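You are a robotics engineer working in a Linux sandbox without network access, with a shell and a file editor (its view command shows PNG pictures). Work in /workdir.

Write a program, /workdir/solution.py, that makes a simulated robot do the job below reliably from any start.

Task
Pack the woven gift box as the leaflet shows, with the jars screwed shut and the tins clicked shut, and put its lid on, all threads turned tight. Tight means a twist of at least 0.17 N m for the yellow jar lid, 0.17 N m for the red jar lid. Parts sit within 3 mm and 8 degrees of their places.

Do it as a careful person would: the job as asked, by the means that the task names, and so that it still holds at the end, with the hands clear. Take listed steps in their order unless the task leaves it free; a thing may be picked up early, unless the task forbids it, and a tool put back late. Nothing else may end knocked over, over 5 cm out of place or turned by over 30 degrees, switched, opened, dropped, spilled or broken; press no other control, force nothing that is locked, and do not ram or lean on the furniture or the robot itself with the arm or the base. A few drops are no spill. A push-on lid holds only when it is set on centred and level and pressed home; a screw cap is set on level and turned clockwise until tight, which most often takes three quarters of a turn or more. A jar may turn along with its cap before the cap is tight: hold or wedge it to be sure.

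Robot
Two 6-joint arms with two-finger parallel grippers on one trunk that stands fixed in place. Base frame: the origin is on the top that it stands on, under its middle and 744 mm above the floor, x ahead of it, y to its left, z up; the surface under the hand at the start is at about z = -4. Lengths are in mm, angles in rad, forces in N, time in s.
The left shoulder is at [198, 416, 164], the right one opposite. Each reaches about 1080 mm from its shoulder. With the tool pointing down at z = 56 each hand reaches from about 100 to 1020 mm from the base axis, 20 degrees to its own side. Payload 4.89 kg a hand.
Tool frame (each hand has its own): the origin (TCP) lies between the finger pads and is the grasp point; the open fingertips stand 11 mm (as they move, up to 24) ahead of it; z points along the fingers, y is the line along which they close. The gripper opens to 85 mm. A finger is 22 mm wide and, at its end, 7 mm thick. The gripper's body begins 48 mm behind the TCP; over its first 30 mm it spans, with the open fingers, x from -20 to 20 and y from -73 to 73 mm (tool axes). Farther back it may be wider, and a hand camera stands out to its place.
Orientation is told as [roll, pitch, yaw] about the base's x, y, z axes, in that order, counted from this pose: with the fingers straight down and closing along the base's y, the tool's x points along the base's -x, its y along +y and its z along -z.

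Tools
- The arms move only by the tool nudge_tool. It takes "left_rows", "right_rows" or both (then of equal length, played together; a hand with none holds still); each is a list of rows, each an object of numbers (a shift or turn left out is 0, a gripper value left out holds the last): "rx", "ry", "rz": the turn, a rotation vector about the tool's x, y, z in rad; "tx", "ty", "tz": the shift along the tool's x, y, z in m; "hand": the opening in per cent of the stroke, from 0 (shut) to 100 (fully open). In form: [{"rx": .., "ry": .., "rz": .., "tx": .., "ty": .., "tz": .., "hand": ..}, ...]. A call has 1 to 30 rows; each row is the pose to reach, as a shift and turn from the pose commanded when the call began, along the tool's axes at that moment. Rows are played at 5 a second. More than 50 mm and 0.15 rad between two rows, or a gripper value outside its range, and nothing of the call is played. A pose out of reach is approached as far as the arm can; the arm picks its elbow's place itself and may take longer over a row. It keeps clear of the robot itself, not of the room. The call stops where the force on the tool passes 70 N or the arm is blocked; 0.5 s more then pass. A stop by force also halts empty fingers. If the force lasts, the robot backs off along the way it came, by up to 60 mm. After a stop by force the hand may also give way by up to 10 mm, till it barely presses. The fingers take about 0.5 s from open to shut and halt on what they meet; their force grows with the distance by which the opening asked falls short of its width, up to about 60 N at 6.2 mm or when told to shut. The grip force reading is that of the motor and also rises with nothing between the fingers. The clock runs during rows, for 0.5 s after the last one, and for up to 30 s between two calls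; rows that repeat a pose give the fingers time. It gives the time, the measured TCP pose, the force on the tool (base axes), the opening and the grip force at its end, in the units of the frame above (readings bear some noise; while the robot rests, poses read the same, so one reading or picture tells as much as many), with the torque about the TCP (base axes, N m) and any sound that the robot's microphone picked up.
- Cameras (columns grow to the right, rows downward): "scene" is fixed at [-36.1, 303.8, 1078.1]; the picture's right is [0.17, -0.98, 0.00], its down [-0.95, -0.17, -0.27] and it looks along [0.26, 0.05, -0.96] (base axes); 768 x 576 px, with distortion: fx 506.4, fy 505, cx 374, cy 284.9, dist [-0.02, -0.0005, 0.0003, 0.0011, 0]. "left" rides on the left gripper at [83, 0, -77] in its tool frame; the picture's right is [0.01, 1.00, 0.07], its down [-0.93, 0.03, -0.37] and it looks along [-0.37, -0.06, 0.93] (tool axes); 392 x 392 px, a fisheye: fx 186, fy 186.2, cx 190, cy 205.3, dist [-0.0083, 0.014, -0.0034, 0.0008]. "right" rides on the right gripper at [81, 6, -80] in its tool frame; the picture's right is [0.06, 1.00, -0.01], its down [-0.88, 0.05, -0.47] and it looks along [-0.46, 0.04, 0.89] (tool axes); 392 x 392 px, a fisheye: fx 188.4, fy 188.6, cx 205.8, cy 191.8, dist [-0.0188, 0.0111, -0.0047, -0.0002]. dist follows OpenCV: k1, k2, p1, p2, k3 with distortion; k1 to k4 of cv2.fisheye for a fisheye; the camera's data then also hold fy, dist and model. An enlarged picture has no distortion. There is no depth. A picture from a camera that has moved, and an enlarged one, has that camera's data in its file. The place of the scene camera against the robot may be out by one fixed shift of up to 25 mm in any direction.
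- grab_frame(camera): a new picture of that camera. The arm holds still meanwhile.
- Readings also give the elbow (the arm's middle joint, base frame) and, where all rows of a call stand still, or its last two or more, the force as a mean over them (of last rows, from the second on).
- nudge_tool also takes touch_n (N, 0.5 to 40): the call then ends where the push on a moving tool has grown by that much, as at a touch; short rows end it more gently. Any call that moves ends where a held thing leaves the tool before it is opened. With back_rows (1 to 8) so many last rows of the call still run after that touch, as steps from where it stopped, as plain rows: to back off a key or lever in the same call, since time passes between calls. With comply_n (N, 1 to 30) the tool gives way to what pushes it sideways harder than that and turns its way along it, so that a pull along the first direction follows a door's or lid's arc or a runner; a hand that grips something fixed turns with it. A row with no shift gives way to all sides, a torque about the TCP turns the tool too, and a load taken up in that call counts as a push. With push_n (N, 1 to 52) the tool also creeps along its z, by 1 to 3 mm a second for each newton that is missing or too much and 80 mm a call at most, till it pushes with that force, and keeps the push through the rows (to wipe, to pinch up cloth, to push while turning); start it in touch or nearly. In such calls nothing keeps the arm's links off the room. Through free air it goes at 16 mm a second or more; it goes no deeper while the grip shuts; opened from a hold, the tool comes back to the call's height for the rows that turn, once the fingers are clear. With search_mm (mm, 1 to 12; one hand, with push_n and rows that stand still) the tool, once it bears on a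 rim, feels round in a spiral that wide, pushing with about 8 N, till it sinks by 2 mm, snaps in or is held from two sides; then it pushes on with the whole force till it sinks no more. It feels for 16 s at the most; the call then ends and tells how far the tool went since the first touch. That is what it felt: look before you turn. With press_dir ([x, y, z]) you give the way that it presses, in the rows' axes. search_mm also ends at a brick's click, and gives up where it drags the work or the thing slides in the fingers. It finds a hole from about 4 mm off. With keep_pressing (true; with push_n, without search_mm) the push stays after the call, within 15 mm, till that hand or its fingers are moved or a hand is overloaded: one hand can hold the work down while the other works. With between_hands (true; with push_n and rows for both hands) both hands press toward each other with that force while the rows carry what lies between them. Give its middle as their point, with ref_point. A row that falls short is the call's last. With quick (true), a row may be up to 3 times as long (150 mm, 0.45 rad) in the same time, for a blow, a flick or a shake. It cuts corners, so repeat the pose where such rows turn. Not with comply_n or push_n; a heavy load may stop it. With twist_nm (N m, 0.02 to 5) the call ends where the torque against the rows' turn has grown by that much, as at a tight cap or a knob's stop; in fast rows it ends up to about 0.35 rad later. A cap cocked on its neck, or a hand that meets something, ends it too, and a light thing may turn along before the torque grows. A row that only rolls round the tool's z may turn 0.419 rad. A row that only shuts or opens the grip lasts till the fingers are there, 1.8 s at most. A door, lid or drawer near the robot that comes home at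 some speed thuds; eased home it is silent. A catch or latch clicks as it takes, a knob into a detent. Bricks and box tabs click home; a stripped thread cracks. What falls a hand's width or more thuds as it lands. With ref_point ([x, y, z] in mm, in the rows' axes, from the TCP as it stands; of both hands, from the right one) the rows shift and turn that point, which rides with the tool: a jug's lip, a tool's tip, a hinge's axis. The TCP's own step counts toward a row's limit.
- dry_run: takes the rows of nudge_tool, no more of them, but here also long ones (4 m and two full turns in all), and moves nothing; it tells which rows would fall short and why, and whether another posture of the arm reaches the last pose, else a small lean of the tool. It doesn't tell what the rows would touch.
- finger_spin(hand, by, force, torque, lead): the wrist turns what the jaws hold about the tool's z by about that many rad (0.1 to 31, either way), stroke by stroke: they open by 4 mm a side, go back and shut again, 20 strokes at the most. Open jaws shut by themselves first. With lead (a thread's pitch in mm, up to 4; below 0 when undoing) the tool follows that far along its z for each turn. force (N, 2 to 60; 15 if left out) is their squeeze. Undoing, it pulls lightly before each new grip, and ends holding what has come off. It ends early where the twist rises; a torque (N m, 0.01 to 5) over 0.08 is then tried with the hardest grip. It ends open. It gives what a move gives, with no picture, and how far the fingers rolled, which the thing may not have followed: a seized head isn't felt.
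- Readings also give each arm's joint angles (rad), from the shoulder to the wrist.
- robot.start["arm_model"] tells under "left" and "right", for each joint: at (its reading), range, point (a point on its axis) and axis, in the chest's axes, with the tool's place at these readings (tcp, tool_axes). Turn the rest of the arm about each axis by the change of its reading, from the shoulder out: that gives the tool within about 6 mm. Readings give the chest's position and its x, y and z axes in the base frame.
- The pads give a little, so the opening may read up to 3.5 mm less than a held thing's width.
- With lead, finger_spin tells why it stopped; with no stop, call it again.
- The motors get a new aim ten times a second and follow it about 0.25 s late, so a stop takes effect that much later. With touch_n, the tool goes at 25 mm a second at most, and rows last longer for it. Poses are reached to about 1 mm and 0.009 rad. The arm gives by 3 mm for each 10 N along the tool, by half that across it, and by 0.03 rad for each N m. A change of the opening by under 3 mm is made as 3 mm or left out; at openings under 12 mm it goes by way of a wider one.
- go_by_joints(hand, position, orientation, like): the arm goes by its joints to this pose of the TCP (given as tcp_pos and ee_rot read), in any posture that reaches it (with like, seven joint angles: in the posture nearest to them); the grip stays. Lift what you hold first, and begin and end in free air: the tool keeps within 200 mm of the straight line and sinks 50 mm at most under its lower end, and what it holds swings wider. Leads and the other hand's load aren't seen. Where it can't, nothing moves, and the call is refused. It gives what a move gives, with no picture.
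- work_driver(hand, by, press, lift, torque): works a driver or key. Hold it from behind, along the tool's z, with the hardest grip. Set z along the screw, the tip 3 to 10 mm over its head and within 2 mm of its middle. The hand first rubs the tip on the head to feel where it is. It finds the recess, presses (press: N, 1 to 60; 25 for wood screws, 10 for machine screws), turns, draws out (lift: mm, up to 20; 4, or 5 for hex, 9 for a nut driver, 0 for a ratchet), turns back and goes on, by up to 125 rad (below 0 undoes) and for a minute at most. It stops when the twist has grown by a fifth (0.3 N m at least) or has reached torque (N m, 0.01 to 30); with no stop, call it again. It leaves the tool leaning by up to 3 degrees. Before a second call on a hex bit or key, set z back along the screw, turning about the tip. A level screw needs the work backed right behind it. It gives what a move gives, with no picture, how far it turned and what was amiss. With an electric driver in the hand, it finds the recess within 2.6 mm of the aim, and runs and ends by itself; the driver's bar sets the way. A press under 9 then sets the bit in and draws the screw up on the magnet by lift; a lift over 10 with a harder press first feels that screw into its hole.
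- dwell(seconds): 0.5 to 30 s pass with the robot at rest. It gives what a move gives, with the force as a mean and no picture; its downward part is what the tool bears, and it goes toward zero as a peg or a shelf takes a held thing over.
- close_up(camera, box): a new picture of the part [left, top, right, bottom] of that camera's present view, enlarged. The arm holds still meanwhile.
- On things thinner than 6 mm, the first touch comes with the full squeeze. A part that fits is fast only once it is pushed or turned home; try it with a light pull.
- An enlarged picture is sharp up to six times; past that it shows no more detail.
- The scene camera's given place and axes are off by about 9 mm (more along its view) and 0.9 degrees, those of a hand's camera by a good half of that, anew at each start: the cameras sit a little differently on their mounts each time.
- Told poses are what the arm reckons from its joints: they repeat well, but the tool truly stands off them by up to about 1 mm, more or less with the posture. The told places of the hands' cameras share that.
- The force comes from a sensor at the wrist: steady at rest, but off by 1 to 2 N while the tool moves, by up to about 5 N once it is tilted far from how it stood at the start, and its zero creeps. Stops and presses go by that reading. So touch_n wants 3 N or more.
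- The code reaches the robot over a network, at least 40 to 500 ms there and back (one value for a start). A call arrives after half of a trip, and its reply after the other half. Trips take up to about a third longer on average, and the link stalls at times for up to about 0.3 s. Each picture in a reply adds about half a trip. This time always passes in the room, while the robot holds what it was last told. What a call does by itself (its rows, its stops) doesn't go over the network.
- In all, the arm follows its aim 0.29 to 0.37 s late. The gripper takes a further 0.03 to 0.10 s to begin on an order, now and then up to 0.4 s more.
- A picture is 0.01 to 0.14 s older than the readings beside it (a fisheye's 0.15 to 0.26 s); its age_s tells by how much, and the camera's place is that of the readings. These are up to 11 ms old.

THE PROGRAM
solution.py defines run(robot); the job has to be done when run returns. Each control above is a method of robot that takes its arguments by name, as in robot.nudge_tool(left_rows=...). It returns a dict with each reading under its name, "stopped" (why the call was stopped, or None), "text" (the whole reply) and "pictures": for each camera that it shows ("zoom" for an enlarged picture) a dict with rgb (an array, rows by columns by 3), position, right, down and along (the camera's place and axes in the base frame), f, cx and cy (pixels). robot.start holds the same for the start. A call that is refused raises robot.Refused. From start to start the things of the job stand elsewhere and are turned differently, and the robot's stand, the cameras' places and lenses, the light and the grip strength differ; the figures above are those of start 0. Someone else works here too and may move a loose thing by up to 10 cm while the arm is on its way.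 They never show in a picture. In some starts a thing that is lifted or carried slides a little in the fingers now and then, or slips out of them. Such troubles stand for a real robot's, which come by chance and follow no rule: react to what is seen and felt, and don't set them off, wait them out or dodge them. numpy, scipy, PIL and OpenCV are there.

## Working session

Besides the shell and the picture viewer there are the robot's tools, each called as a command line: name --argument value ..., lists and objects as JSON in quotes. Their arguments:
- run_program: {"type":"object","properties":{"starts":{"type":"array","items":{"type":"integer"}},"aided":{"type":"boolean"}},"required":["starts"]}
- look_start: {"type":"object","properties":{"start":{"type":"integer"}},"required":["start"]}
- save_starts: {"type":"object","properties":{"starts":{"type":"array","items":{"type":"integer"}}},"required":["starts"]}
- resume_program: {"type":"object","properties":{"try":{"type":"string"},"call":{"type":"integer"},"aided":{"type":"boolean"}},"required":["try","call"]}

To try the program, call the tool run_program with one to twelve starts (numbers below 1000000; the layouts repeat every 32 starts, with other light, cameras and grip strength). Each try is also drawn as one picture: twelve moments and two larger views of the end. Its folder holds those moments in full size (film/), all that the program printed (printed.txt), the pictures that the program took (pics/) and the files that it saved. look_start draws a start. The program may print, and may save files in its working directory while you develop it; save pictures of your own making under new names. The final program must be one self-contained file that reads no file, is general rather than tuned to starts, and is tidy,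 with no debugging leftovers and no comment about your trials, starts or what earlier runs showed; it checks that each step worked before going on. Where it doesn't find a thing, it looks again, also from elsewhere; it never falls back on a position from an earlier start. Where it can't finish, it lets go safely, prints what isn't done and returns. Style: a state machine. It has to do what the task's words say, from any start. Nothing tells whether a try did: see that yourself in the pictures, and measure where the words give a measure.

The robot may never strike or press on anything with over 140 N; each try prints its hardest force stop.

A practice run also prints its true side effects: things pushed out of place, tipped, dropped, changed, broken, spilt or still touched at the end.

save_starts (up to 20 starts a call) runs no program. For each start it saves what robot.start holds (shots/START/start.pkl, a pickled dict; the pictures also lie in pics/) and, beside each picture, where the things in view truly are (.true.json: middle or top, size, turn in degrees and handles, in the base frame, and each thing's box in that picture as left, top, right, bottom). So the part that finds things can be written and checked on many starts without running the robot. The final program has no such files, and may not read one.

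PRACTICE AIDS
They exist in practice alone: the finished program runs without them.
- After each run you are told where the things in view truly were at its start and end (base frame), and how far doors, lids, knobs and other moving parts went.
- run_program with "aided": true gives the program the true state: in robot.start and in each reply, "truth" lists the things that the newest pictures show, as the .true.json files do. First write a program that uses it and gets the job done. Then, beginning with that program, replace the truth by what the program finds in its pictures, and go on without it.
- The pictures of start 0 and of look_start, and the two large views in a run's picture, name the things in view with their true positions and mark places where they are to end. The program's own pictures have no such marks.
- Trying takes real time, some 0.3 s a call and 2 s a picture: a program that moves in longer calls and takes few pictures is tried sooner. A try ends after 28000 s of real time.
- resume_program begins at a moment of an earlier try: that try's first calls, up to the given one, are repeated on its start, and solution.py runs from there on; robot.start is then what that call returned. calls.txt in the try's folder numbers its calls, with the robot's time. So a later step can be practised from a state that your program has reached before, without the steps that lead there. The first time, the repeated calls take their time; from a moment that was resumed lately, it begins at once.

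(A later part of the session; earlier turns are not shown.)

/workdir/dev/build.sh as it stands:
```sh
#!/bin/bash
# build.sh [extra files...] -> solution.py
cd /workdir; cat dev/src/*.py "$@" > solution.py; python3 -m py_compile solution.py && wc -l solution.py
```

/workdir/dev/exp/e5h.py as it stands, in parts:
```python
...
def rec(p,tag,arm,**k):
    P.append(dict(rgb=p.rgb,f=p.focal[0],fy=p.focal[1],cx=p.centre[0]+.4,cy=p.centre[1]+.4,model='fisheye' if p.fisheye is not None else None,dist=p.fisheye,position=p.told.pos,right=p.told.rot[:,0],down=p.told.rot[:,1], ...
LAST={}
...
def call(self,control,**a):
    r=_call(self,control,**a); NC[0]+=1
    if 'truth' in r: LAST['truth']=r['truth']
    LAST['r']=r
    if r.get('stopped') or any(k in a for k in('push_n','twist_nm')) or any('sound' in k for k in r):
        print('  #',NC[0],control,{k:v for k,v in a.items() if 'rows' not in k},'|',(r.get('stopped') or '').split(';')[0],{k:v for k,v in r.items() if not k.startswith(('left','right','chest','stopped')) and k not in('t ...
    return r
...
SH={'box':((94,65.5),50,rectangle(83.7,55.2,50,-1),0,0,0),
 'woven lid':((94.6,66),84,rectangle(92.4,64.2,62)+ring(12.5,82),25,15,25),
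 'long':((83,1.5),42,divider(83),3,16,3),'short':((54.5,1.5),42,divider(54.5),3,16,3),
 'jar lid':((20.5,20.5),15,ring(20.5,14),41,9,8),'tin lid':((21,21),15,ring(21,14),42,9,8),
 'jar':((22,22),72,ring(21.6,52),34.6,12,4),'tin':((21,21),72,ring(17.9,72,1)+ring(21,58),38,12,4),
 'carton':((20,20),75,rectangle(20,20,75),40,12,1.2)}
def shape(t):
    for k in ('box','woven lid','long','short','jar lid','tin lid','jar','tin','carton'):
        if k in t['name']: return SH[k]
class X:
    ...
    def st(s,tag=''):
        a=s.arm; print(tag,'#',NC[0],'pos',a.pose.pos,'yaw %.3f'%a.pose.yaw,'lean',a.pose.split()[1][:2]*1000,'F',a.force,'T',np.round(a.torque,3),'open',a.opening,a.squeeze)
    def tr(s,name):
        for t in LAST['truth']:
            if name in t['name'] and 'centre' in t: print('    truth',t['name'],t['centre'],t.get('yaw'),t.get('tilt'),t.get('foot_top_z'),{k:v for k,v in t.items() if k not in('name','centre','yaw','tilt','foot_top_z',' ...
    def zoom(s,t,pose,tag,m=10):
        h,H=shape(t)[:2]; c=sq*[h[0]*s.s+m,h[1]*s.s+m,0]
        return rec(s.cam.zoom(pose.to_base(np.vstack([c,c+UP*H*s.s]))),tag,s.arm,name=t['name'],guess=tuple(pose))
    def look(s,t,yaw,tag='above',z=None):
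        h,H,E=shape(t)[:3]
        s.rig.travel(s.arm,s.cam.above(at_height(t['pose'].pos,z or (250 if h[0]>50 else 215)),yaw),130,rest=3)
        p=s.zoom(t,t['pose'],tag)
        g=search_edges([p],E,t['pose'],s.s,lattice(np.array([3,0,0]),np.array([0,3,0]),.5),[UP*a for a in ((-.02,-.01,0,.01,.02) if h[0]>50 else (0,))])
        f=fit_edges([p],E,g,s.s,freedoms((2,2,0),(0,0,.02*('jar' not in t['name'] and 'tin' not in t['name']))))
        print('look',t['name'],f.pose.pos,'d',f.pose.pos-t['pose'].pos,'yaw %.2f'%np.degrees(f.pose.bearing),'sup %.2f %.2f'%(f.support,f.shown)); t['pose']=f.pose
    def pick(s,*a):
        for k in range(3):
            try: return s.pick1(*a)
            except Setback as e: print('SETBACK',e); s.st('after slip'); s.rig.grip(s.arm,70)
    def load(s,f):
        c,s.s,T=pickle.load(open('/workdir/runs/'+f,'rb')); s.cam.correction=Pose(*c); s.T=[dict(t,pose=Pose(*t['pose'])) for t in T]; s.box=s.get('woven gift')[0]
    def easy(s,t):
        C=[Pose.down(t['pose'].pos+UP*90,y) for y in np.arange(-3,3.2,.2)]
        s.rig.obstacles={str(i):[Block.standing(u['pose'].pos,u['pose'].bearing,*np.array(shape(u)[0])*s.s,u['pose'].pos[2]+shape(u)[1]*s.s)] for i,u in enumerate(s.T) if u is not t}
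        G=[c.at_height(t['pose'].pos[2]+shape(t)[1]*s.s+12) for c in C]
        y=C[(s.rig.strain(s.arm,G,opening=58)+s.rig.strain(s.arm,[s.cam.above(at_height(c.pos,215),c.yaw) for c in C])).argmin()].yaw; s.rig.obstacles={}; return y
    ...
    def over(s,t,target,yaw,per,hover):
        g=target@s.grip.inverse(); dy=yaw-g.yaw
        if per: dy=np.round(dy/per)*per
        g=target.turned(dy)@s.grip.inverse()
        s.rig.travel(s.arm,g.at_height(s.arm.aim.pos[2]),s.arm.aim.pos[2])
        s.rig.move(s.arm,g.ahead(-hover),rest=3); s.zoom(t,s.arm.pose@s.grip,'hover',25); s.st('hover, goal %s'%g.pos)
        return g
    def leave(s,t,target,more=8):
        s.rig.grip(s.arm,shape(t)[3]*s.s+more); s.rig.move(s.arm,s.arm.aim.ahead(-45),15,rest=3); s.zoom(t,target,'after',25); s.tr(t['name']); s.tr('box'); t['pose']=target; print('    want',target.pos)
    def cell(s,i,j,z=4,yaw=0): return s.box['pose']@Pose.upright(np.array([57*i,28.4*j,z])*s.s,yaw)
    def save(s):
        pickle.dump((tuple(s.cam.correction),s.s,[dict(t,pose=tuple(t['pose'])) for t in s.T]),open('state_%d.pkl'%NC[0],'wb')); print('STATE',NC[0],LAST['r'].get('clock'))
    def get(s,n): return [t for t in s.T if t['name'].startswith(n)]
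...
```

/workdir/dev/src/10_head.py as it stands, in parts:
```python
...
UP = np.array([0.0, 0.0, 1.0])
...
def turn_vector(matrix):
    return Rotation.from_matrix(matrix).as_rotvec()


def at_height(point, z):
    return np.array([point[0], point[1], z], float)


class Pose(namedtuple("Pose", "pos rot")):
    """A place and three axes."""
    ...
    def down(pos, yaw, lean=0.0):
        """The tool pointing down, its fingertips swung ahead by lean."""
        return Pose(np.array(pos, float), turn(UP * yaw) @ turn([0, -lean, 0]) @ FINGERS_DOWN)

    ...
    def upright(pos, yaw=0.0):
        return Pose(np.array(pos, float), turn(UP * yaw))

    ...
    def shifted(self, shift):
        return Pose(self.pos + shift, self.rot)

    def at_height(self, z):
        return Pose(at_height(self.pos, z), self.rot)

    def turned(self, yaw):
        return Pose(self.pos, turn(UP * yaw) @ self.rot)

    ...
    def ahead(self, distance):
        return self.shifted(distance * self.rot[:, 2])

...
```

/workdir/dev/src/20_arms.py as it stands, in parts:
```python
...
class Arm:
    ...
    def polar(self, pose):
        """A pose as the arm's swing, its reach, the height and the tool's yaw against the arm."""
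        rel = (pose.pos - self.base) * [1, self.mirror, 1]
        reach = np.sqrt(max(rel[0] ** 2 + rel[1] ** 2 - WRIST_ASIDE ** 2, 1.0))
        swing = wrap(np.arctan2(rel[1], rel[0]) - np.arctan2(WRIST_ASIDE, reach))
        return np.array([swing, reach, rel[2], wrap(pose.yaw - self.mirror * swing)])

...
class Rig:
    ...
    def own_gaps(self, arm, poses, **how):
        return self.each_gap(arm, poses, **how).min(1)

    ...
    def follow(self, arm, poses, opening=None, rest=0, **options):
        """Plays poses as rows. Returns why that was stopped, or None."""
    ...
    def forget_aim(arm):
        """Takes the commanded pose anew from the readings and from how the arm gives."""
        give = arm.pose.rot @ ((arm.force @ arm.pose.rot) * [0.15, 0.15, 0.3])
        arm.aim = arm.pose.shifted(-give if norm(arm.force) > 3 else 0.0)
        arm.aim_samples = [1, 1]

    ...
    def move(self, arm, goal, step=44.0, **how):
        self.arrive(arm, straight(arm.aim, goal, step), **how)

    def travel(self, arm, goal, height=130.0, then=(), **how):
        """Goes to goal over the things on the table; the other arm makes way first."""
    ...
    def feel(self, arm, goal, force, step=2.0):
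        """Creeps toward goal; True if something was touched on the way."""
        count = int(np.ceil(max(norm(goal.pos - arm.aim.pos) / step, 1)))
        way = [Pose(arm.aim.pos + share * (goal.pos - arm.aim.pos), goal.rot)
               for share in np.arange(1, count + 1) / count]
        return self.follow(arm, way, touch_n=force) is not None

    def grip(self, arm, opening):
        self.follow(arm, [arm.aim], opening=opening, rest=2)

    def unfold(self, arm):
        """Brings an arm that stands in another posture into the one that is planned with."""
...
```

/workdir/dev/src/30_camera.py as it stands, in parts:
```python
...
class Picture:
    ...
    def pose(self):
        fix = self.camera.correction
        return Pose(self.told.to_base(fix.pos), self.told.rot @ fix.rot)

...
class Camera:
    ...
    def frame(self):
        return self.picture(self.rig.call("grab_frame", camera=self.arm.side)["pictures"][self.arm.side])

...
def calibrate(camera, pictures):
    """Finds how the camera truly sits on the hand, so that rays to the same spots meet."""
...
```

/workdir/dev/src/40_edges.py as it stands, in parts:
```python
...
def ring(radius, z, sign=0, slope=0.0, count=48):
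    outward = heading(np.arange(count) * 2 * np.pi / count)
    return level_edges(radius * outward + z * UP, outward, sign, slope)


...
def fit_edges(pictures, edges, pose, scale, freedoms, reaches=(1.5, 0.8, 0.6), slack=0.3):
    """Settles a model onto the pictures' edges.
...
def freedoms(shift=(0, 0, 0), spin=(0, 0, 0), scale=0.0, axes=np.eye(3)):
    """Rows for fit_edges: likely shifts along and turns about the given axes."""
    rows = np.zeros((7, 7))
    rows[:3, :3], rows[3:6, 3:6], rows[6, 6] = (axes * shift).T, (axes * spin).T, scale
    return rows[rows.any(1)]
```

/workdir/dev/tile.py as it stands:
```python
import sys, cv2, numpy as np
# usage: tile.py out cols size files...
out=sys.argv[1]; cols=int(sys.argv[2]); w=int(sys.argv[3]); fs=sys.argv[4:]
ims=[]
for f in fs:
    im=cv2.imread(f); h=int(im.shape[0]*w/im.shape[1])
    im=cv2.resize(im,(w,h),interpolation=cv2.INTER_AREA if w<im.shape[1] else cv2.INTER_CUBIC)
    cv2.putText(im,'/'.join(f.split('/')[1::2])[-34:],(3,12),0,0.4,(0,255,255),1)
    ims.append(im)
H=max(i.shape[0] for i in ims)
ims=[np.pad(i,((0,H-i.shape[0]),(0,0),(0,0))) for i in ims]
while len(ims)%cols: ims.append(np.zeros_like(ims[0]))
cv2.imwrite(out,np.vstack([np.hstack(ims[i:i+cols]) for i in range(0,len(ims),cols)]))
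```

View /workdir/v/a.png

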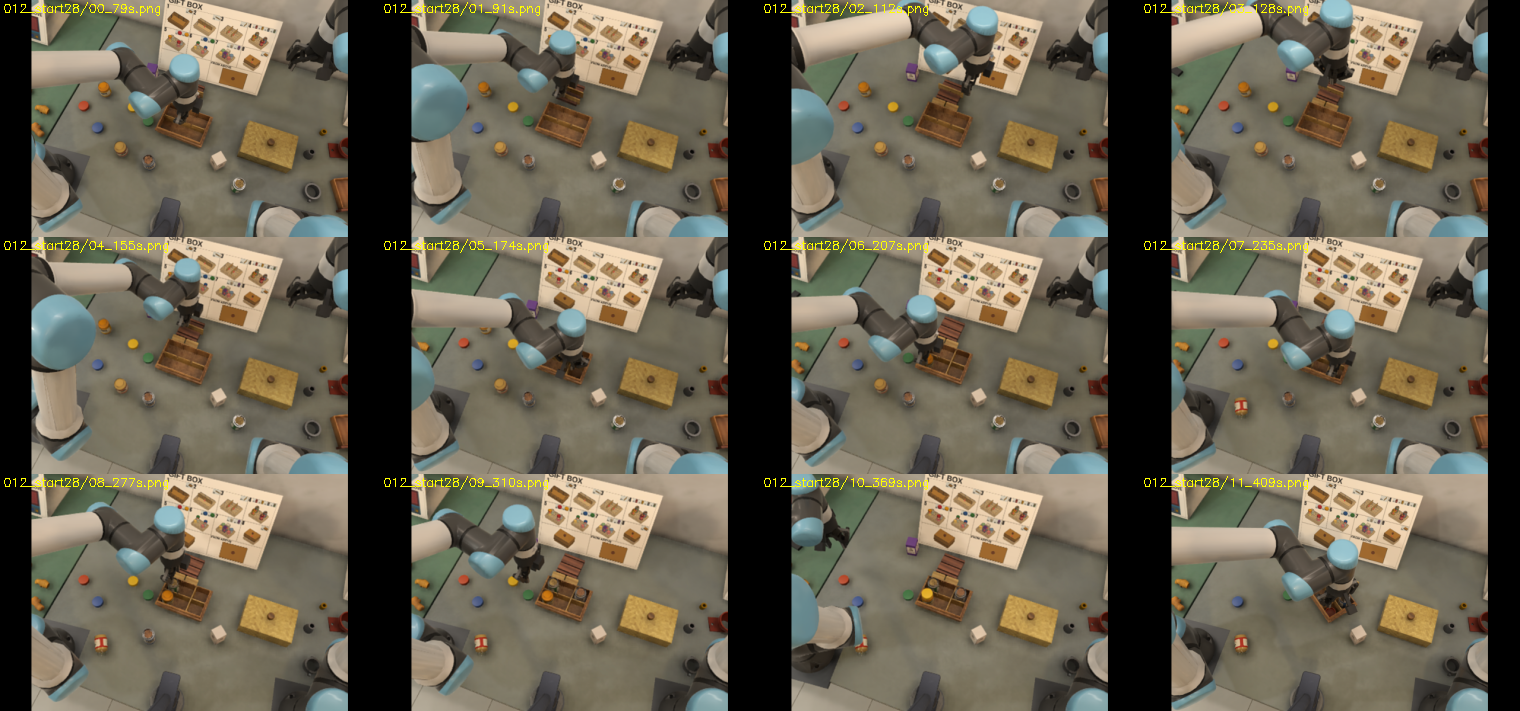

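```bash
cd /workdir
cat > dev/exp/e5d.py <<'E'
def main(robot):
    x=X(robot); rig,arm,cam=x.rig,x.arm,x.cam
    x.T=T=[dict(t) for t in robot.start['truth'] if 'size' in t and shape(t)]
    for t in T: t['pose']=Pose.upright(at_height(t['centre'],t['foot_top_z'][0]),np.radians(t['yaw']))
    x.box=box=x.get('woven gift')[0]; x.s=box['size'][0]/188.2
    SH['tin']=((21,21),72,ring(17.9,72,1)+ring(17.1,72,-1),38,12,4)
    for a in rig.arms: rig.unfold(a)
    spot=at_height(box['pose'].pos,150); y0=arm.mirror*arm.polar(Pose.down(spot,0))[0]; pics=[]
    for dy,lean,dz in ((-2.5,0,0),(-1.9,.3,20),(-1.25,0,40),(-.6,-.3,30),(0,0,0),(.6,.3,0),(1.25,0,40),(1.9,-.3,30),(2.5,0,0)):
        g=Pose.down(spot+UP*dz,y0+dy,lean)
        if rig.own_gaps(arm,[g])[0]<15: continue
        rig.travel(arm,g,150,rest=3)
        pics+=[rec(cam.frame(),'sweep',arm),x.zoom(box,box['pose'],'sweepz',25)]
    print('cal',calibrate(cam,pics),cam.correction.pos,turn_vector(cam.correction.rot)*1000)
    f=fit_edges(pics[1::2],SH['box'][2],box['pose'],x.s,freedoms((2,2,2),(0,0,.02),.01),reaches=(2.5,1.5,.8,.6))
    print('box',f.pose.pos,box['pose'].pos,f.scale,x.s,f.support); dz=f.pose.pos[2]-box['pose'].pos[2]
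    for t in T: t['pose']=t['pose'].shifted(UP*dz)
    box['pose']=f.pose; x.s=f.scale; x.save()
    by=box['pose'].bearing
    for n,i,j in (('yellow turm',-1,-1),('red gin',1,-1),('blue gal',1,1)):
        t=x.get(n)[0]
        x.pick(t,x.easy(t))
        tg=x.cell(i,j); g=x.over(t,tg,by+np.pi/2,0,58)
        print(rig.feel(arm,g.ahead(3),5,4)); x.st('down'); x.leave(t,tg); x.save()
    for cap,jar,push in (('yellow jar lid','yellow turm',20),('red jar lid','red gin',45)):
        t=x.get(cap)[0]; j=x.get(jar)[0]
        x.pick(t,x.easy(t))
        y0=arm.mirror*arm.polar(Pose.down(j['pose'].pos,0))[0]+2.9
        x.look(j,y0,'target',250)
        tg=j['pose'].shifted(UP*72*x.s); g=x.over(t,tg,y0,0,8)
        print(rig.feel(arm,g.ahead(16),4,1.5)); x.st('down'); x.zoom(t,arm.pose@x.grip,'on',20); x.tr(jar); x.tr(cap)
        for k in range(8):
            if k==4:
                z=arm.pose; rig.move(arm,z.ahead(-.5)); rig.grip(arm,41*x.s+6); rig.move(arm,z.ahead(-20)); rig.travel(arm,z.ahead(-20).turned(5.76),z.pos[2]); rig.feel(arm,arm.aim.ahead(20),6,5); rig.grip(arm,41*x.s-8); x.st('regrip')
            a=arm.aim
            r=rig.follow(arm,[a.turned(-1.44*u) for u in np.linspace(1/14,1,14)],push_n=push,twist_nm=.25); x.st('turn %d'%k)
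            x.zoom(t,arm.pose@x.grip,'turn',20); x.tr(jar); x.tr(cap)
            if r:
                print(LAST['r']['text'][:100]); rig.call('dwell',seconds=1); x.st('dwell')
                for m in range(4):
                    a=arm.aim; r=rig.follow(arm,[a.turned(-.1*u) for u in np.linspace(1/3,1,3)],push_n=push); x.st('more'); x.zoom(t,arm.pose@x.grip,'turn',20); x.tr(jar); x.tr(cap)
                break
        rig.move(arm,arm.pose.ahead(-.5)); x.st('eased')
        x.leave(t,tg); x.save()
    t=x.get('blue tin')[0]; j=x.get('blue gal')[0]
    x.pick(t,x.easy(t)); x.look(j,by+np.pi/2,'target',250)
    tg=j['pose'].shifted(UP*72*x.s); g=x.over(t,tg,by+np.pi/2,0,8)
    print(rig.feel(arm,g.ahead(16),4,1.5)); x.st('down'); x.zoom(t,arm.pose@x.grip,'on',20); x.tr('blue')
    for F in (10,20,30,40,50):
        rig.follow(arm,[arm.aim],rest=5,push_n=F); x.st('press'); x.zoom(t,arm.pose@x.grip,'on',20); x.tr('blue tin')
    rig.move(arm,arm.pose.ahead(-.5)); x.st('eased'); x.leave(t,tg); x.save()
    for n,j in (('white',-1),('purple',1)):
        t=x.get(n)[0]; x.pick(t,1.5); x.look(box,by,'target',300)
        tg=x.cell(0,j); g=x.over(t,tg,by,np.pi/2,80)
        print(rig.feel(arm,g.ahead(3),4,3)); x.st('down'); x.leave(t,tg,4); x.save()
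    t=x.get('woven lid')[0]; x.pick(t,0); x.look(box,by+np.pi/2,'target',320)
    tg=x.cell(0,0,34); g=x.over(t,tg,by+np.pi/2,np.pi,60)
    print(rig.feel(arm,g.ahead(6),6,3)); x.st('down'); x.leave(t,tg,14); x.save()
E
dev/build.sh dev/exp/e5h.py dev/exp/e5d.py
```

```text
997 solution.py
```

run_program --starts '[60]' --aided true

```text
start 60: the program crashed; ended at 338 s after 201 calls; force stops 0; side effects: gift box is still touched; gift galangal is still touched; picture: runs/013_start60/film.png
truly, at the start (base frame, mm): woven gift box middle [349.0, 32.0, 23.0], turned -98.0 degrees; woven lid middle [338.0, -267.0, 39.0], turned -96.0 degrees; long divider middle [521.0, 38.0, 24.0], turned 80.0 degrees; short divider middle [459.0, 49.0, 24.0], turned 79.0 degrees; short divider middle [490.0, 43.0, 24.0], turned 80.0 degrees; yellow turmeric jar middle [412.0, 357.0, 33.0], turned -169.0 degrees; red ginger jar middle [204.0, 219.0, 33.0], turned -135.0 degrees; green fingerroot tin middle [179.0, -190.0, 33.0], turned -114.0 degrees; blue galangal tin middle [182.0, 112.0, 33.0], turned -152.0 degrees; purple tea carton middle [525.0, 203.0, 35.0], turned -178.0 degrees; white tea carton middle [242.0, -111.0, 35.0], turned -138.0 degrees; yellow jar lid middle [377.0, 236.0, 7.0], turned 40.0 degrees; red jar lid middle [335.0, 417.0, 7.0], turned 145.0 degrees; green tin lid middle [336.0, 165.0, 7.0], turned -78.0 degrees; blue tin lid middle [265.0, 334.0, 7.0], turned 164.0 degrees; leaflet middle [647.0, -9.0, 128.0], turned -93.0 degrees
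truly, at the end (base frame, mm): woven gift box middle [352.0, 38.0, 61.0], turned -98.0 degrees; woven lid middle [338.0, -267.0, 39.0], turned -96.0 degrees; long divider middle [521.0, 38.0, 24.0], turned 80.0 degrees; short divider middle [459.0, 49.0, 24.0], turned 79.0 degrees; short divider middle [490.0, 43.0, 24.0], turned 80.0 degrees; yellow turmeric jar middle [333.0, 93.0, 77.0], turned -93.0 degrees; red ginger jar middle [325.0, -12.0, 75.0], turned -118.0 degrees; green fingerroot tin middle [179.0, -190.0, 33.0], turned -114.0 degrees; blue galangal tin middle [369.0, -25.0, 75.0], turned -139.0 degrees; purple tea carton middle [525.0, 203.0, 35.0], turned -178.0 degrees; white tea carton middle [242.0, -111.0, 35.0], turned -138.0 degrees; yellow jar lid middle [333.0, 92.0, 107.0], turned -171.0 degrees; red jar lid middle [325.0, -13.0, 104.0], turned 153.0 degrees; green tin lid middle [336.0, 165.0, 7.0], turned -78.0 degrees; blue tin lid middle [265.0, 334.0, 7.0], turned 164.0 degrees; slotted holder middle [490.0, 43.0, 9.0], turned -100.0 degrees
Traceback (most recent call last):
  File "solution.py", line 938, in run
    try: main(robot)
         ~~~~^^^^^^^
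  File "solution.py", line 990, in main
    rig.move(arm,arm.pose.ahead(-.5)); x.st('eased'); x.leave(t,tg); x.save()
                                                      ~~~~~~~^^^^^^
  File "solution.py", line 930, in leave
    s.rig.grip(s.arm,shape(t)[3]*s.s+more); s.rig.move(s.arm,s.arm.aim.ahead(-45),15,rest=3); s.zoom(t,target,'after',25); s.tr(t['name']); s.tr('box'); t['pose']=target; print('    want',target.pos)
                                            ~~~~~~~~~~^^^^^^^^^^^^^^^^^^^^^^^^^^^^^^^^^^^^^^
  File "solution.py", line 494, in move
    self.arrive(arm, straight(arm.aim, goal, step), **how)
    ~~~~~~~~~~~^^^^^^^^^^^^^^^^^^^^^^^^^^^^^^^^^^^^^^^^^^^
  File "solution.py", line 491, in arrive
    raise Setback(f"the {arm.side} arm fell short of {np.round(way[-1].pos)} ({stopped})")
<run_path>.Setback: the left arm fell short of [372. -30.  68.] (None)
```

```bash
cd /workdir && cat runs/013_start60/log.txt | grep -v -e '^touched' -e 'at grasp' -e '^True' -e 'touch_n' -e '^grip ' -e lifted -e hover -e "|  {'clock': [0-9.]*}" -e 'truth woven' -e STATE -e want | sed -e 's/truth [a-z]* [a-z]* [a-z]* //' | awk '{ if ($0 ~ /^    \[/) printf "%s", $0; else printf "\n%s", $0 }' | sed -e 's/  */ /g' -e 's/{}//g' -e 's/\.0\b//g' | cut -c1-230; python3 dev/tile.py v/a.png 8 190 $(ls runs/013_start60/pics/*zoom.png | tail -24)
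```

```text
/workdir/runs/013_start60 True
cal 1304 [ 1.64 0.71 -3.28] [ 7.6 -3.56 -0.93]
box [348.95 32. 0.86] [349. 32. 0.] 0.9272511090115825 0.9298618490967057 0.9333333333333333
look yellow turmeric jar [411.66 356.96 0.86] d [-0.34 -0.04 0. ] yaw -169.00 sup 1.00 1.00
gripped (w 32.1) # 36 pos [411.3 356.9 79. ] yaw 0.201 lean [2. 3.] F [-0.92 -0.67 1.68] T [ 0.1 -0.03 0.01] open 31.9 21.7
down # 43 pos [330.3 87.9 83.8] yaw -0.133 lean [2. 2.] F [-0.1 0.2 1. ] T [-0.05 -0.08 0.01] open 31.9 21 [330, 84, 38] 171 0 [4, 72] 
look red ginger jar [203.66 218.65 0.86] d [-0.34 -0.35 0. ] yaw -135.00 sup 0.92 1.00
gripped (w 32.1) # 53 pos [203.4 218.7 79. ] yaw -1.401 lean [-4. -1.] F [-0.11 -0.01 1.35] T [-0.02 -0.02 0.02] open 31.9 24.1
down # 60 pos [315.9 -17. 83.6] yaw -0.133 lean [-2. 0.] F [-0.2 -1.1 1.2] T [ 0.17 -0.07 0.01] open 31.9 23.6 [316, -13, 38] -62 0 [4, 72] 
look blue galangal tin [181.98 111.98 0.86] d [-0.02 -0.02 0. ] yaw -152.00 sup 0.99 1.00
gripped (w 35.2) # 70 pos [182.3 112.2 78.9] yaw -0.401 lean [ 5. -3.] F [-0.25 0.31 1.88] T [0.04 0.04 0.04] open 34.4 21
down # 77 pos [368.4 -24.3 83.6] yaw -0.138 lean [-0. -2.] F [ 0.3 -0.6 1.4] T [0.06 0.02 0.01] open 34.4 20 [368, -24, 38] -137 0 [4, 72] 
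look yellow jar lid [376.35 236.45 0.86] d [-0.65 0.45 0. ] yaw 40.00 sup 1.00 1.00
gripped (w 38) # 87 pos [376. 236.4 28.4] yaw 0.803 lean [-6. 4.] F [-0.43 0.22 0.81] T [-0.05 -0.08 0.02] open 37.9 56.7
look yellow turmeric jar [328.97 84.41 4.57] d [-0.96 -3.49 0. ] yaw -97.69 sup 1.00 1.00
down # 96 pos [329.4 84. 92.6] yaw 2.328 lean [-4. 2.] F [ 0.1 -0.8 0.4] T [0.08 0. 0.01] open 37.9 57.1 [329, 84, 38] 171 0 [4, 72]  [329, 84, 71] 128 0 [64, 78] 
turn 0 # 98 pos [330. 83.9 91.8] yaw 0.892 lean [-5. 7.] F [-2.9 -1.1 18.6] T [ 0.3 -0.04 0.05] open 37.9 56 [330, 84, 38] 171 0 [4, 72]  [330, 84, 70] 45 0 [63, 77] 
turn 1 # 100 pos [330.2 83.9 91. ] yaw -0.548 lean [-7. 4.] F [-1.3 1.5 20.8] T [ 0.14 -0.08 0.03] open 37.9 56.7 [330, 84, 38] 171 0 [4, 72]  [330, 84, 69] -37 0 [62, 77] 
turn 2 # 102 pos [330.8 83.3 90.3] yaw -1.985 lean [-7. 5.] F [-1.1 1.7 20.8] T [ 0.02 -0.02 0.03] open 37.9 56.5 [331, 83, 38] 170 0 [4, 72]  [331, 83, 69] -119 0 [62, 76] 
turn 3 # 104 pos [330.7 83.2 89.8] yaw 2.862 lean [-5. 7.] F [ 0.3 -1.2 20.4] T [-0.19 0.08 0.04] open 37.9 56.8 [331, 83, 38] 170 0 [4, 72]  [331, 83, 68] 158 0 [61, 75] 
regrip # 112 pos [329.8 83.7 89.1] yaw 2.335 lean [-3. 1.] F [ 0.33 -0.52 0.64] T [0.11 0.08 0.03] open 37.9 57.9
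turn 4 # 113 pos [331.1 82.5 88.3] yaw 0.904 lean [-5. 3.] F [-1.7 -0.7 20.9] T [0.19 0.16 0.14] open 37.9 58 [332, 82, 38] 154 0 [4, 72]  [332, 82, 68] 76 0 [61, 75] 
turn 5 # 115 pos [331.2 82. 88.3] yaw -0.539 lean [-4. 2.] F [-0.4 -0.8 20.1] T [0.12 0.02 0.12] open 37.9 57.8 [332, 82, 38] 71 0 [4, 72]  [332, 82, 68] -7 0 [61, 75] 
turn 6 # 117 pos [331.3 82.4 88.3] yaw -1.978 lean [-3. 2.] F [-0.4 -0.9 20.5] T [-0.03 0.15 0.11] open 37.9 57.8 [331, 82, 38] -11 0 [4, 72]  [331, 82, 68] -89 0 [61, 75] 
turn 7 # 119 pos [331.4 83. 88.3] yaw 2.862 lean [-3. 2.] F [-0.3 -0.1 19.7] T [ 0.08 -0.06 0.11] open 37.9 58 [331, 83, 38] -94 0 [4, 72]  [331, 83, 68] -172 0 [61, 75] 
eased # 121 pos [331.3 83. 88.4] yaw 2.859 lean [-3. -0.] F [ 1.2 -0.6 4.1] T [ 0.01 -0.16 0.01] open 37.9 58.3 [331, 83, 68] -172 0 [61, 75] 
look red jar lid [335.71 417.64 0.86] d [0.71 0.64 0. ] yaw 145.00 sup 1.00 1.00
gripped (w 38) # 132 pos [335.4 418.5 28.4] yaw 0.196 lean [ 3. -0.] F [-0.19 -0.03 1.1 ] T [0.01 0.01 0.02] open 37.6 53.6
look red ginger jar [315.56 -12.64 4.57] d [-0.23 4.21 0. ] yaw -97.69 sup 0.88 1.00
down # 141 pos [314.8 -12.6 92.3] yaw 2.126 lean [ 2. -2.] F [ 0.5 -0.8 0.9] T [0.11 0.13 0.03] open 37.6 53.6 [315, -13, 38] -63 0 [4, 72]  [315, -13, 71] -104 0 [64, 78] 
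turn 0 # 143 pos [316.7 -14.6 91.2] yaw 0.686 lean [-0. 2.] F [-3.1 1.8 44.2] T [0.54 0.32 0.04] open 37.6 53.8 [317, -15, 37] -64 0 [4, 71]  [317, -15, 70] 173 0 [63, 77] 
turn 1 # 145 pos [317.8 -15.3 90.4] yaw -0.752 lean [ 6. -7.] F [-2.3 -0.3 46. ] T [0.24 0.31 0.03] open 37.6 53.8 [318, -15, 37] -65 0 [4, 71]  [318, -15, 69] 91 0 [62, 76] 
turn 2 # 147 pos [317.9 -15. 89.9] yaw -2.194 lean [ 9. -11.] F [-1. -1.9 43.6] T [0.22 0.1 0.02] open 37.6 53.7 [318, -15, 38] -66 0 [4, 71]  [318, -15, 68] 8 0 [61, 76] 
turn 3 # 149 pos [318.1 -15.7 89.1] yaw 2.649 lean [-0. -7.] F [-0.1 0.8 45.3] T [0.04 0.04 0.05] open 37.6 53.9 [318, -16, 37] -67 0 [4, 71]  [318, -16, 68] -74 0 [61, 75] 
regrip # 157 pos [318.5 -16. 89.6] yaw 2.124 lean [ -1. -11.] F [-0.12 -0.73 1.22] T [0.11 0.01 0.01] open 37.9 49.2
turn 4 # 158 pos [319.1 -17.2 88.2] yaw 0.691 lean [-5. -4.] F [-5.2 1.3 42.7] T [0.42 0.18 0.11] open 37.9 49.3 [322, -16, 38] -72 0 [4, 71]  [322, -16, 67] -156 0 [60, 74] 
 # 160 nudge_tool {'push_n': 45, 'twist_nm': 0.25} | stopped in row 7 (left hand): the torque grew by the amount asked {'clock': 278.6}
turn 5 # 160 pos [321.4 -18.2 88.7] yaw 0.218 lean [ -7. -14.] F [-0.3 -0.7 3.2] T [ 0.15 -0.05 0. ] open 37.9 48.9 [324, -18, 38] -95 0 [4, 72]  [324, -18, 68] 177 0 [61, 75] 
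2.38 times; it has an f, cx and cy of its own
dwell # 162 pos [321.4 -18.2 88.7] yaw 0.222 lean [ -8. -14.] F [-0.46 -0.29 3.42] T [ 0.12 -0.05 0.03] open 37.9 49.1
more # 163 pos [323.1 -19.5 88. ] yaw 0.124 lean [ -9. -18.] F [-3.9 2.7 41. ] T [ 0.37 -0.07 0.12] open 37.9 49.1 [326, -20, 38] -101 0 [4, 71]  [326, -19, 67] 171 0 [60, 74] 
more # 165 pos [323.5 -20.3 88.1] yaw 0.025 lean [-12. -23.] F [-2.7 1.5 44.4] T [ 0.24 -0.05 0.13] open 37.9 49.5 [327, -21, 38] -106 0 [4, 71]  [327, -20, 67] 165 0 [60, 74] 
more # 167 pos [323.7 -20.4 88. ] yaw -0.074 lean [-12. -26.] F [-1.3 0.8 45. ] T [ 0.3 -0.15 0.18] open 37.9 49.2 [327, -21, 38] -112 0 [4, 71]  [327, -21, 67] 160 0 [60, 74] 
more # 169 pos [323.5 -20.6 88. ] yaw -0.177 lean [-12. -30.] F [-0.6 0.4 42.7] T [ 0.26 -0.1 0.15] open 37.9 49.1 [327, -21, 38] -118 0 [4, 71]  [327, -21, 67] 154 0 [60, 74] 
eased # 171 pos [322.8 -19.5 88.3] yaw -0.183 lean [-14. -26.] F [ 2.1 -2.6 13.3] T [ 0.02 -0.28 -0.01] open 37.9 48.8 [325, -20, 68] 154 0 [61, 75] 
SETBACK nudge_tool was refused: row 1 steps farther than a row can; nothing moved
after slip # 175 pos [217. 328.5 130.8] yaw 2.864 lean [ 0. -7.] F [ 0. -0.7 0.5] T [0.13 0.02 0.01] open 46.4 0
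SETBACK the left arm fell short of [183. 331. 131.] (None)
after slip # 177 pos [216.4 329.2 130.7] yaw 2.873 lean [-0. -5.] F [ 0.1 -0.6 0.2] T [0.11 0.01 0. ] open 70.3 0
SETBACK the left arm fell short of [183. 331. 131.] (None)
after slip # 179 pos [216.4 329.3 130.7] yaw 2.873 lean [-0. -5.] F [ 0.2 -0.8 0.1] T [0.15 0.02 0. ] open 70.3 0
look blue galangal tin [368.98 -27.79 4.57] d [ 1.01 -3.89 0. ] yaw -97.69 sup 0.52 1.00
False
down # 186 pos [369.1 -27.9 82.9] yaw -0.141 lean [-0. 4.] F [-0.5 -0.3 0.7] T [ 0.04 -0.07 0.03] open 70.3 0.1 [371, -27, 38] -138 0 [4, 72]  [265, 334, 7] 164 0 [0, 14] 
press # 188 pos [368.7 -27.5 63.9] yaw -0.141 lean [2. 4.] F [-0.28 -0.43 0.78] T [ 0.03 -0.08 0.01] open 70.3 0 [265, 334, 7] 164 0 [0, 14] 
press # 190 pos [369.1 -27.3 32.1] yaw -0.141 lean [2. 4.] F [-0.5 -0.69 0.47] T [ 0.1 -0.08 0.03] open 70.3 0 [265, 334, 7] 164 0 [0, 14] 
press # 192 pos [370.5 -28.9 22.3] yaw -0.140 lean [-5. -9.] F [-2.16 2.64 18.41] T [-0.09 -0.14 0.03] open 70.3 0.1 [265, 334, 7] 164 0 [0, 14] 
press # 194 pos [371.4 -29.4 22.1] yaw -0.141 lean [ -5. -12.] F [-3.54 3.24 38.19] T [ 0. -0.11 0.01] open 70.3 0 [265, 334, 7] 164 0 [0, 14] 
press # 196 pos [372.1 -30.1 22.1] yaw -0.142 lean [ -6. -14.] F [-2.53 2.75 48.28] T [ 0.11 -0.06 0.03] open 70.3 0 [265, 334, 7] 164 0 [0, 14] 
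eased # 198 pos [370.6 -28.8 22.6] yaw -0.142 lean [-0. -2.] F [ 1.4 -2.2 14.9] T [ 0.18 -0.08 0. ] open 70.3 0
357.1461853981018
```

View /workdir/v/a.png

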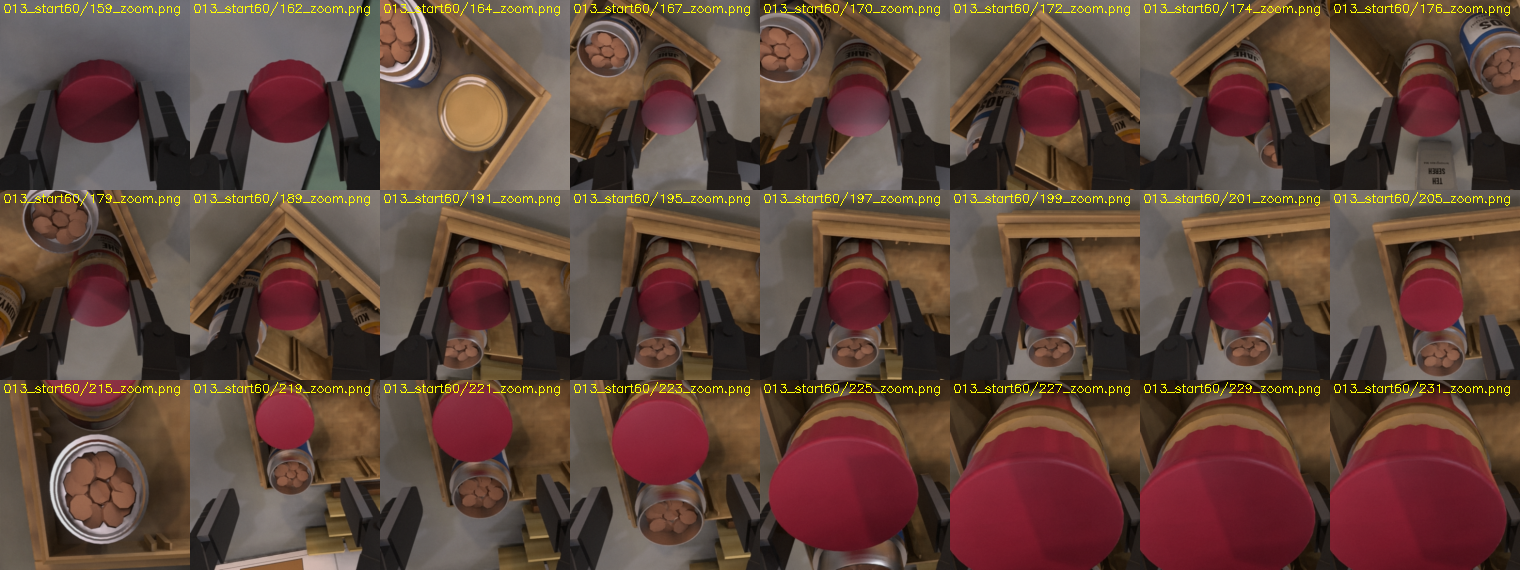

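```bash
cd /workdir
grep -n STATE runs/013_start60/log.txt | tr '\n' ' '; cat > dev/exp/e5e.py <<'E'
def main(robot):
    x=X(robot); rig,arm,cam=x.rig,x.arm,x.cam; x.load('013_start60/state_80.pkl'); box=x.box; by=box['pose'].bearing
    t=x.get('yellow jar lid')[0]; c=x.cell(-1,-1).pos; out=box['pose'].rot@np.array([-1,-1,0])/2**.5
    rig.forget_aim(arm); z=88.9; x.grip=Pose.upright([0,0,28])
    for push,d in ((30,0),(50,0),(30,11),(30,15),(50,11),(50,15),(50,20)):
        for th in (.14,.18,.22,.26,.3,.35,.4,.45):
            if d and th<.2: continue
            rig.move(arm,arm.aim.at_height(z+2)); g=Pose.down(at_height(c,z+2),1.0); rig.move(arm,g)
            g=g.at_height(z).shifted(out*min(d,5)); rig.move(arm,g)
            rig.follow(arm,[arm.aim],rest=4,push_n=push)
            if d:
                a=arm.aim; rig.follow(arm,[a.shifted(out*(d-5)*u) for u in np.linspace(.2,1,5)],push_n=push)
            a=arm.aim; f0=arm.force; t0=arm.torque; p0=arm.pose.pos-c
            r=rig.follow(arm,[a.turned(-.8*u) for u in np.linspace(1/8,1,8)],push_n=push,twist_nm=th)
            print('PROBE',push,d,th,(r or '-')[:16],'before',p0,f0,t0,'after',arm.force,arm.torque)
            if not r: break
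        x.zoom(t,arm.pose@x.grip,'turn',30); x.tr('yellow'); x.tr('box')
E
dev/build.sh dev/exp/e5h.py dev/exp/e5e.py
```

```text
4:STATE 29 None 18:STATE 46 None 32:STATE 63 None 46:STATE 80 None 97:STATE 124 None 158:STATE 174 None 956 solution.py
```

resume_program --try "013_start60" --call 116 --aided true

```text
start 60: the program ran to its end; ended at 420 s after 149 calls; force stops 0; side effects: gift turmeric lid is still touched; picture: runs/014_start60/film.png
truly, at the start (base frame, mm): woven gift box middle [349.0, 32.0, 23.0], turned -98.0 degrees; woven lid middle [338.0, -267.0, 39.0], turned -96.0 degrees; long divider middle [521.0, 38.0, 24.0], turned 80.0 degrees; short divider middle [459.0, 49.0, 24.0], turned 79.0 degrees; short divider middle [490.0, 43.0, 24.0], turned 80.0 degrees; yellow turmeric jar middle [412.0, 357.0, 33.0], turned -169.0 degrees; red ginger jar middle [204.0, 219.0, 33.0], turned -135.0 degrees; green fingerroot tin middle [179.0, -190.0, 33.0], turned -114.0 degrees; blue galangal tin middle [182.0, 112.0, 33.0], turned -152.0 degrees; purple tea carton middle [525.0, 203.0, 35.0], turned -178.0 degrees; white tea carton middle [242.0, -111.0, 35.0], turned -138.0 degrees; yellow jar lid middle [377.0, 236.0, 7.0], turned 40.0 degrees; red jar lid middle [335.0, 417.0, 7.0], turned 145.0 degrees; green tin lid middle [336.0, 165.0, 7.0], turned -78.0 degrees; blue tin lid middle [265.0, 334.0, 7.0], turned 164.0 degrees; leaflet middle [647.0, -9.0, 128.0], turned -93.0 degrees
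truly, at the end (base frame, mm): woven gift box middle [343.0, 45.0, 23.0], turned -100.0 degrees; woven lid middle [338.0, -267.0, 39.0], turned -96.0 degrees; long divider middle [521.0, 38.0, 24.0], turned 80.0 degrees; short divider middle [459.0, 49.0, 24.0], turned 79.0 degrees; short divider middle [490.0, 43.0, 24.0], turned 80.0 degrees; yellow turmeric jar middle [323.0, 101.0, 38.0], turned 127.0 degrees; red ginger jar middle [308.0, 2.0, 38.0], turned -65.0 degrees; green fingerroot tin middle [179.0, -190.0, 33.0], turned -114.0 degrees; blue galangal tin middle [359.0, -12.0, 38.0], turned -140.0 degrees; purple tea carton middle [525.0, 203.0, 35.0], turned -178.0 degrees; white tea carton middle [242.0, -111.0, 35.0], turned -138.0 degrees; yellow jar lid middle [323.0, 101.0, 67.0], turned 36.0 degrees; red jar lid middle [335.0, 417.0, 7.0], turned 145.0 degrees; green tin lid middle [336.0, 165.0, 7.0], turned -78.0 degrees; blue tin lid middle [265.0, 334.0, 7.0], turned 164.0 degrees; slotted holder middle [490.0, 43.0, 9.0], turned -100.0 degrees
```

```bash
cd /workdir && d=$(ls -d runs/* | tail -1); grep -e PROBE -e truth -e sound $d/log.txt | sed -e 's/  */ /g' -e 's/{}//g' -e 's/\.0\b//g' | cut -c1-200; python3 dev/tile.py v/a.png 7 220 $(ls $d/pics/*zoom.png | tail -7) $(ls runs/013_start60/pics/*zoom.png | sed -n '12,15p;19,21p')
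```

```text
PROBE 30 0 0.14 stopped in row 3 before [ 0.77 -0.3 83.73] [-5.17 2.73 23.36] [0.23 0.04 0.02] after [-1.1 -0.7 2. ] [ 0.11 -0.08 -0.01]
PROBE 30 0 0.18 stopped in row 3 before [ 0.67 -0.4 83.73] [-3.7 4.34 23.47] [ 0.09 0.11 -0.02] after [0.6 0.2 2.8] [0.03 0.03 0. ]
PROBE 30 0 0.22 - before [ 0.97 -0.3 83.53] [-4.36 3.34 23.42] [ 0.06 0.13 -0.02] after [-2.4 -1.3 29. ] [0.3 0.16 0.15]
 truth yellow turmeric jar [332, 86, 38] 127 0 [4, 72] 
 truth yellow jar lid [332, 86, 68] 36 0 [60, 75] 
 truth woven gift box [351, 30, 23] -98 0 [0, 47] 
PROBE 50 0 0.14 stopped in row 3 before [ 0.97 -0.9 83.33] [-7.59 4.64 35.41] [0.26 0.17 0.02] after [ 0.9 -0.7 3. ] [0.12 0.08 0. ]
PROBE 50 0 0.18 stopped in row 2 before [ 0.57 -1. 83.33] [-6.77 3.79 34.59] [ 0.13 0.17 -0.01] after [-0.2 -0.8 3.1] [ 0.16 -0.11 0. ]
PROBE 50 0 0.22 stopped in row 3 before [ 0.67 -0.6 83.43] [-7.21 5.13 35.31] [ 0.19 0.22 -0.01] after [ 0.5 -0.7 2.9] [ 0.14 0.07 -0.01]
PROBE 50 0 0.26 stopped in row 3 before [ 0.77 -0.7 83.23] [-6.85 2.4 34.95] [0.32 0.23 0.02] after [0.5 0.2 3.7] [0.05 0.02 0. ]
PROBE 50 0 0.3 stopped in row 3 before [ 0.37 -0.9 83.33] [-7.26 3.32 35.28] [0.17 0.08 0.01] after [ 0.4 -0.3 3. ] [0.04 0.04 0. ]
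PROBE 50 0 0.35 - before [ 1.17 -0.6 83.43] [-6.35 3.73 34.9 ] [0.27 0.04 0. ] after [-2.9 -0.8 48.6] [ 0.18 -0.04 0.3 ]
 truth yellow turmeric jar [334, 86, 38] 127 0 [4, 71] 
 truth yellow jar lid [334, 86, 67] 36 0 [60, 74] 
 truth woven gift box [353, 28, 23] -99 0 [-1, 47] 
PROBE 30 11 0.22 stopped in row 3 before [-3.83 5.2 83.33] [ 2.5 -7.6 30.4] [ 0.08 -0.2 0. ] after [-0.9 0.5 3. ] [ 0.05 -0.13 0.01]
PROBE 30 11 0.26 - before [-3.43 5.9 83.53] [ 2.3 -6.6 29.9] [ 0.03 -0.14 -0.01] after [ 0.4 -0.5 29.2] [ 0.08 -0.17 0.21]
 truth yellow turmeric jar [326, 96, 38] 127 0 [4, 72] 
 truth yellow jar lid [326, 96, 68] 36 0 [60, 75] 
 truth woven gift box [349, 34, 23] -98 0 [0, 47] 
PROBE 30 15 0.22 stopped in row 3 before [-5.53 8.8 83.43] [ 3.2 -5.4 27.1] [ 0.08 -0.13 0.02] after [-0.9 -1.1 2.7] [ 0.2 -0.15 -0.01]
PROBE 30 15 0.26 - before [-5.23 8.3 83.53] [ 4.3 -6.8 29.6] [0.12 0.02 0.04] after [ 1.4 -1.8 28.3] [-0.05 -0.04 0.17]
 truth yellow turmeric jar [324, 98, 38] 127 0 [4, 72] 
 truth yellow jar lid [324, 98, 68] 36 0 [60, 75] 
 truth woven gift box [346, 37, 23] -98 0 [0, 47] 
PROBE 50 11 0.22 stopped in row 3 before [-2.13 4.2 83.43] [ 3.9 -6.9 47.9] [0.09 0.18 0.03] after [ 0.3 -0.7 3.6] [0.18 0. 0. ]
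PROBE 50 11 0.26 stopped in row 3 before [-2.23 4. 83.23] [ 3.2 -6.7 47.8] [0.11 0.15 0.03] after [ 0. -0.2 3. ] [ 0.08 -0.04 0. ]
PROBE 50 11 0.3 stopped in row 3 before [-2.23 4. 83.13] [ 0.6 -9. 47.6] [0.21 0.02 0.01] after [-0.6 -0.2 3.1] [ 0.06 -0.12 -0.01]
PROBE 50 11 0.35 - before [-2.23 4. 83.23] [ 1.9 -9.8 48. ] [0.14 0.31 0.04] after [-1.1 -0.1 49.2] [0.26 0.07 0.31]
 truth yellow turmeric jar [328, 94, 38] 127 0 [4, 71] 
 truth yellow jar lid [328, 94, 67] 36 0 [60, 74] 
 truth woven gift box [346, 38, 23] -99 0 [-1, 47] 
PROBE 50 15 0.22 stopped in row 3 before [-3.43 6.4 83.43] [ 2.9 -10.3 48.8] [0.04 0.03 0.04] after [-0.3 0.7 4. ] [ 0.06 -0.07 0. ]
PROBE 50 15 0.26 stopped in row 3 before [-3.73 6.4 83.33] [ 3.5 -9.2 48. ] [-0.09 0.1 0.04] after [ 0.3 -0.1 3. ] [ 0.1 0. -0.01]
PROBE 50 15 0.3 stopped in row 4 before [-3.93 6.6 83.23] [ 3.4 -10.9 49.2] [-0.02 0. 0.03] after [-0.2 -0.1 3.8] [ 0.07 -0.07 -0.01]
PROBE 50 15 0.35 - before [-3.63 6.9 83.43] [ 4.8 -10.4 50. ] [-0.09 0.13 0.04] after [-0.9 1.9 49.1] [ 0.06 -0.25 0.25]
 truth yellow turmeric jar [325, 98, 38] 127 0 [4, 71] 
 truth yellow jar lid [325, 98, 67] 36 0 [60, 74] 
 truth woven gift box [346, 41, 23] -100 0 [0, 46] 
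PROBE 50 20 0.22 stopped in row 3 before [-6.73 11.2 83.03] [ 5.7 -7.9 48. ] [-0.03 -0.16 -0.01] after [0.1 0.8 3.3] [ 0.02 0.04 -0.02]
PROBE 50 20 0.26 stopped in row 3 before [-6.33 11. 83.23] [ 5.2 -9.9 49.6] [ 0.03 -0.11 0.04] after [-0.3 -0.7 3.3] [ 0.12 -0.04 0. ]
PROBE 50 20 0.3 stopped in row 4 before [-6.33 11.4 83.03] [ 4.4 -8. 48.9] [-0.18 -0.14 0.03] after [-0.5 -0.6 4. ] [ 0.11 -0.06 0. ]
PROBE 50 20 0.35 - before [-5.93 11.1 83.13] [ 6.5 -8.7 48.7] [-0.13 -0.07 0.03] after [ 1.2 0.7 51.3] [-0.04 -0.22 0.31]
 truth yellow turmeric jar [323, 101, 38] 127 0 [4, 71] 
 truth yellow jar lid [323, 101, 67] 36 0 [60, 74] 
 truth woven gift box [343, 45, 23] -100 0 [-1, 47] 
```

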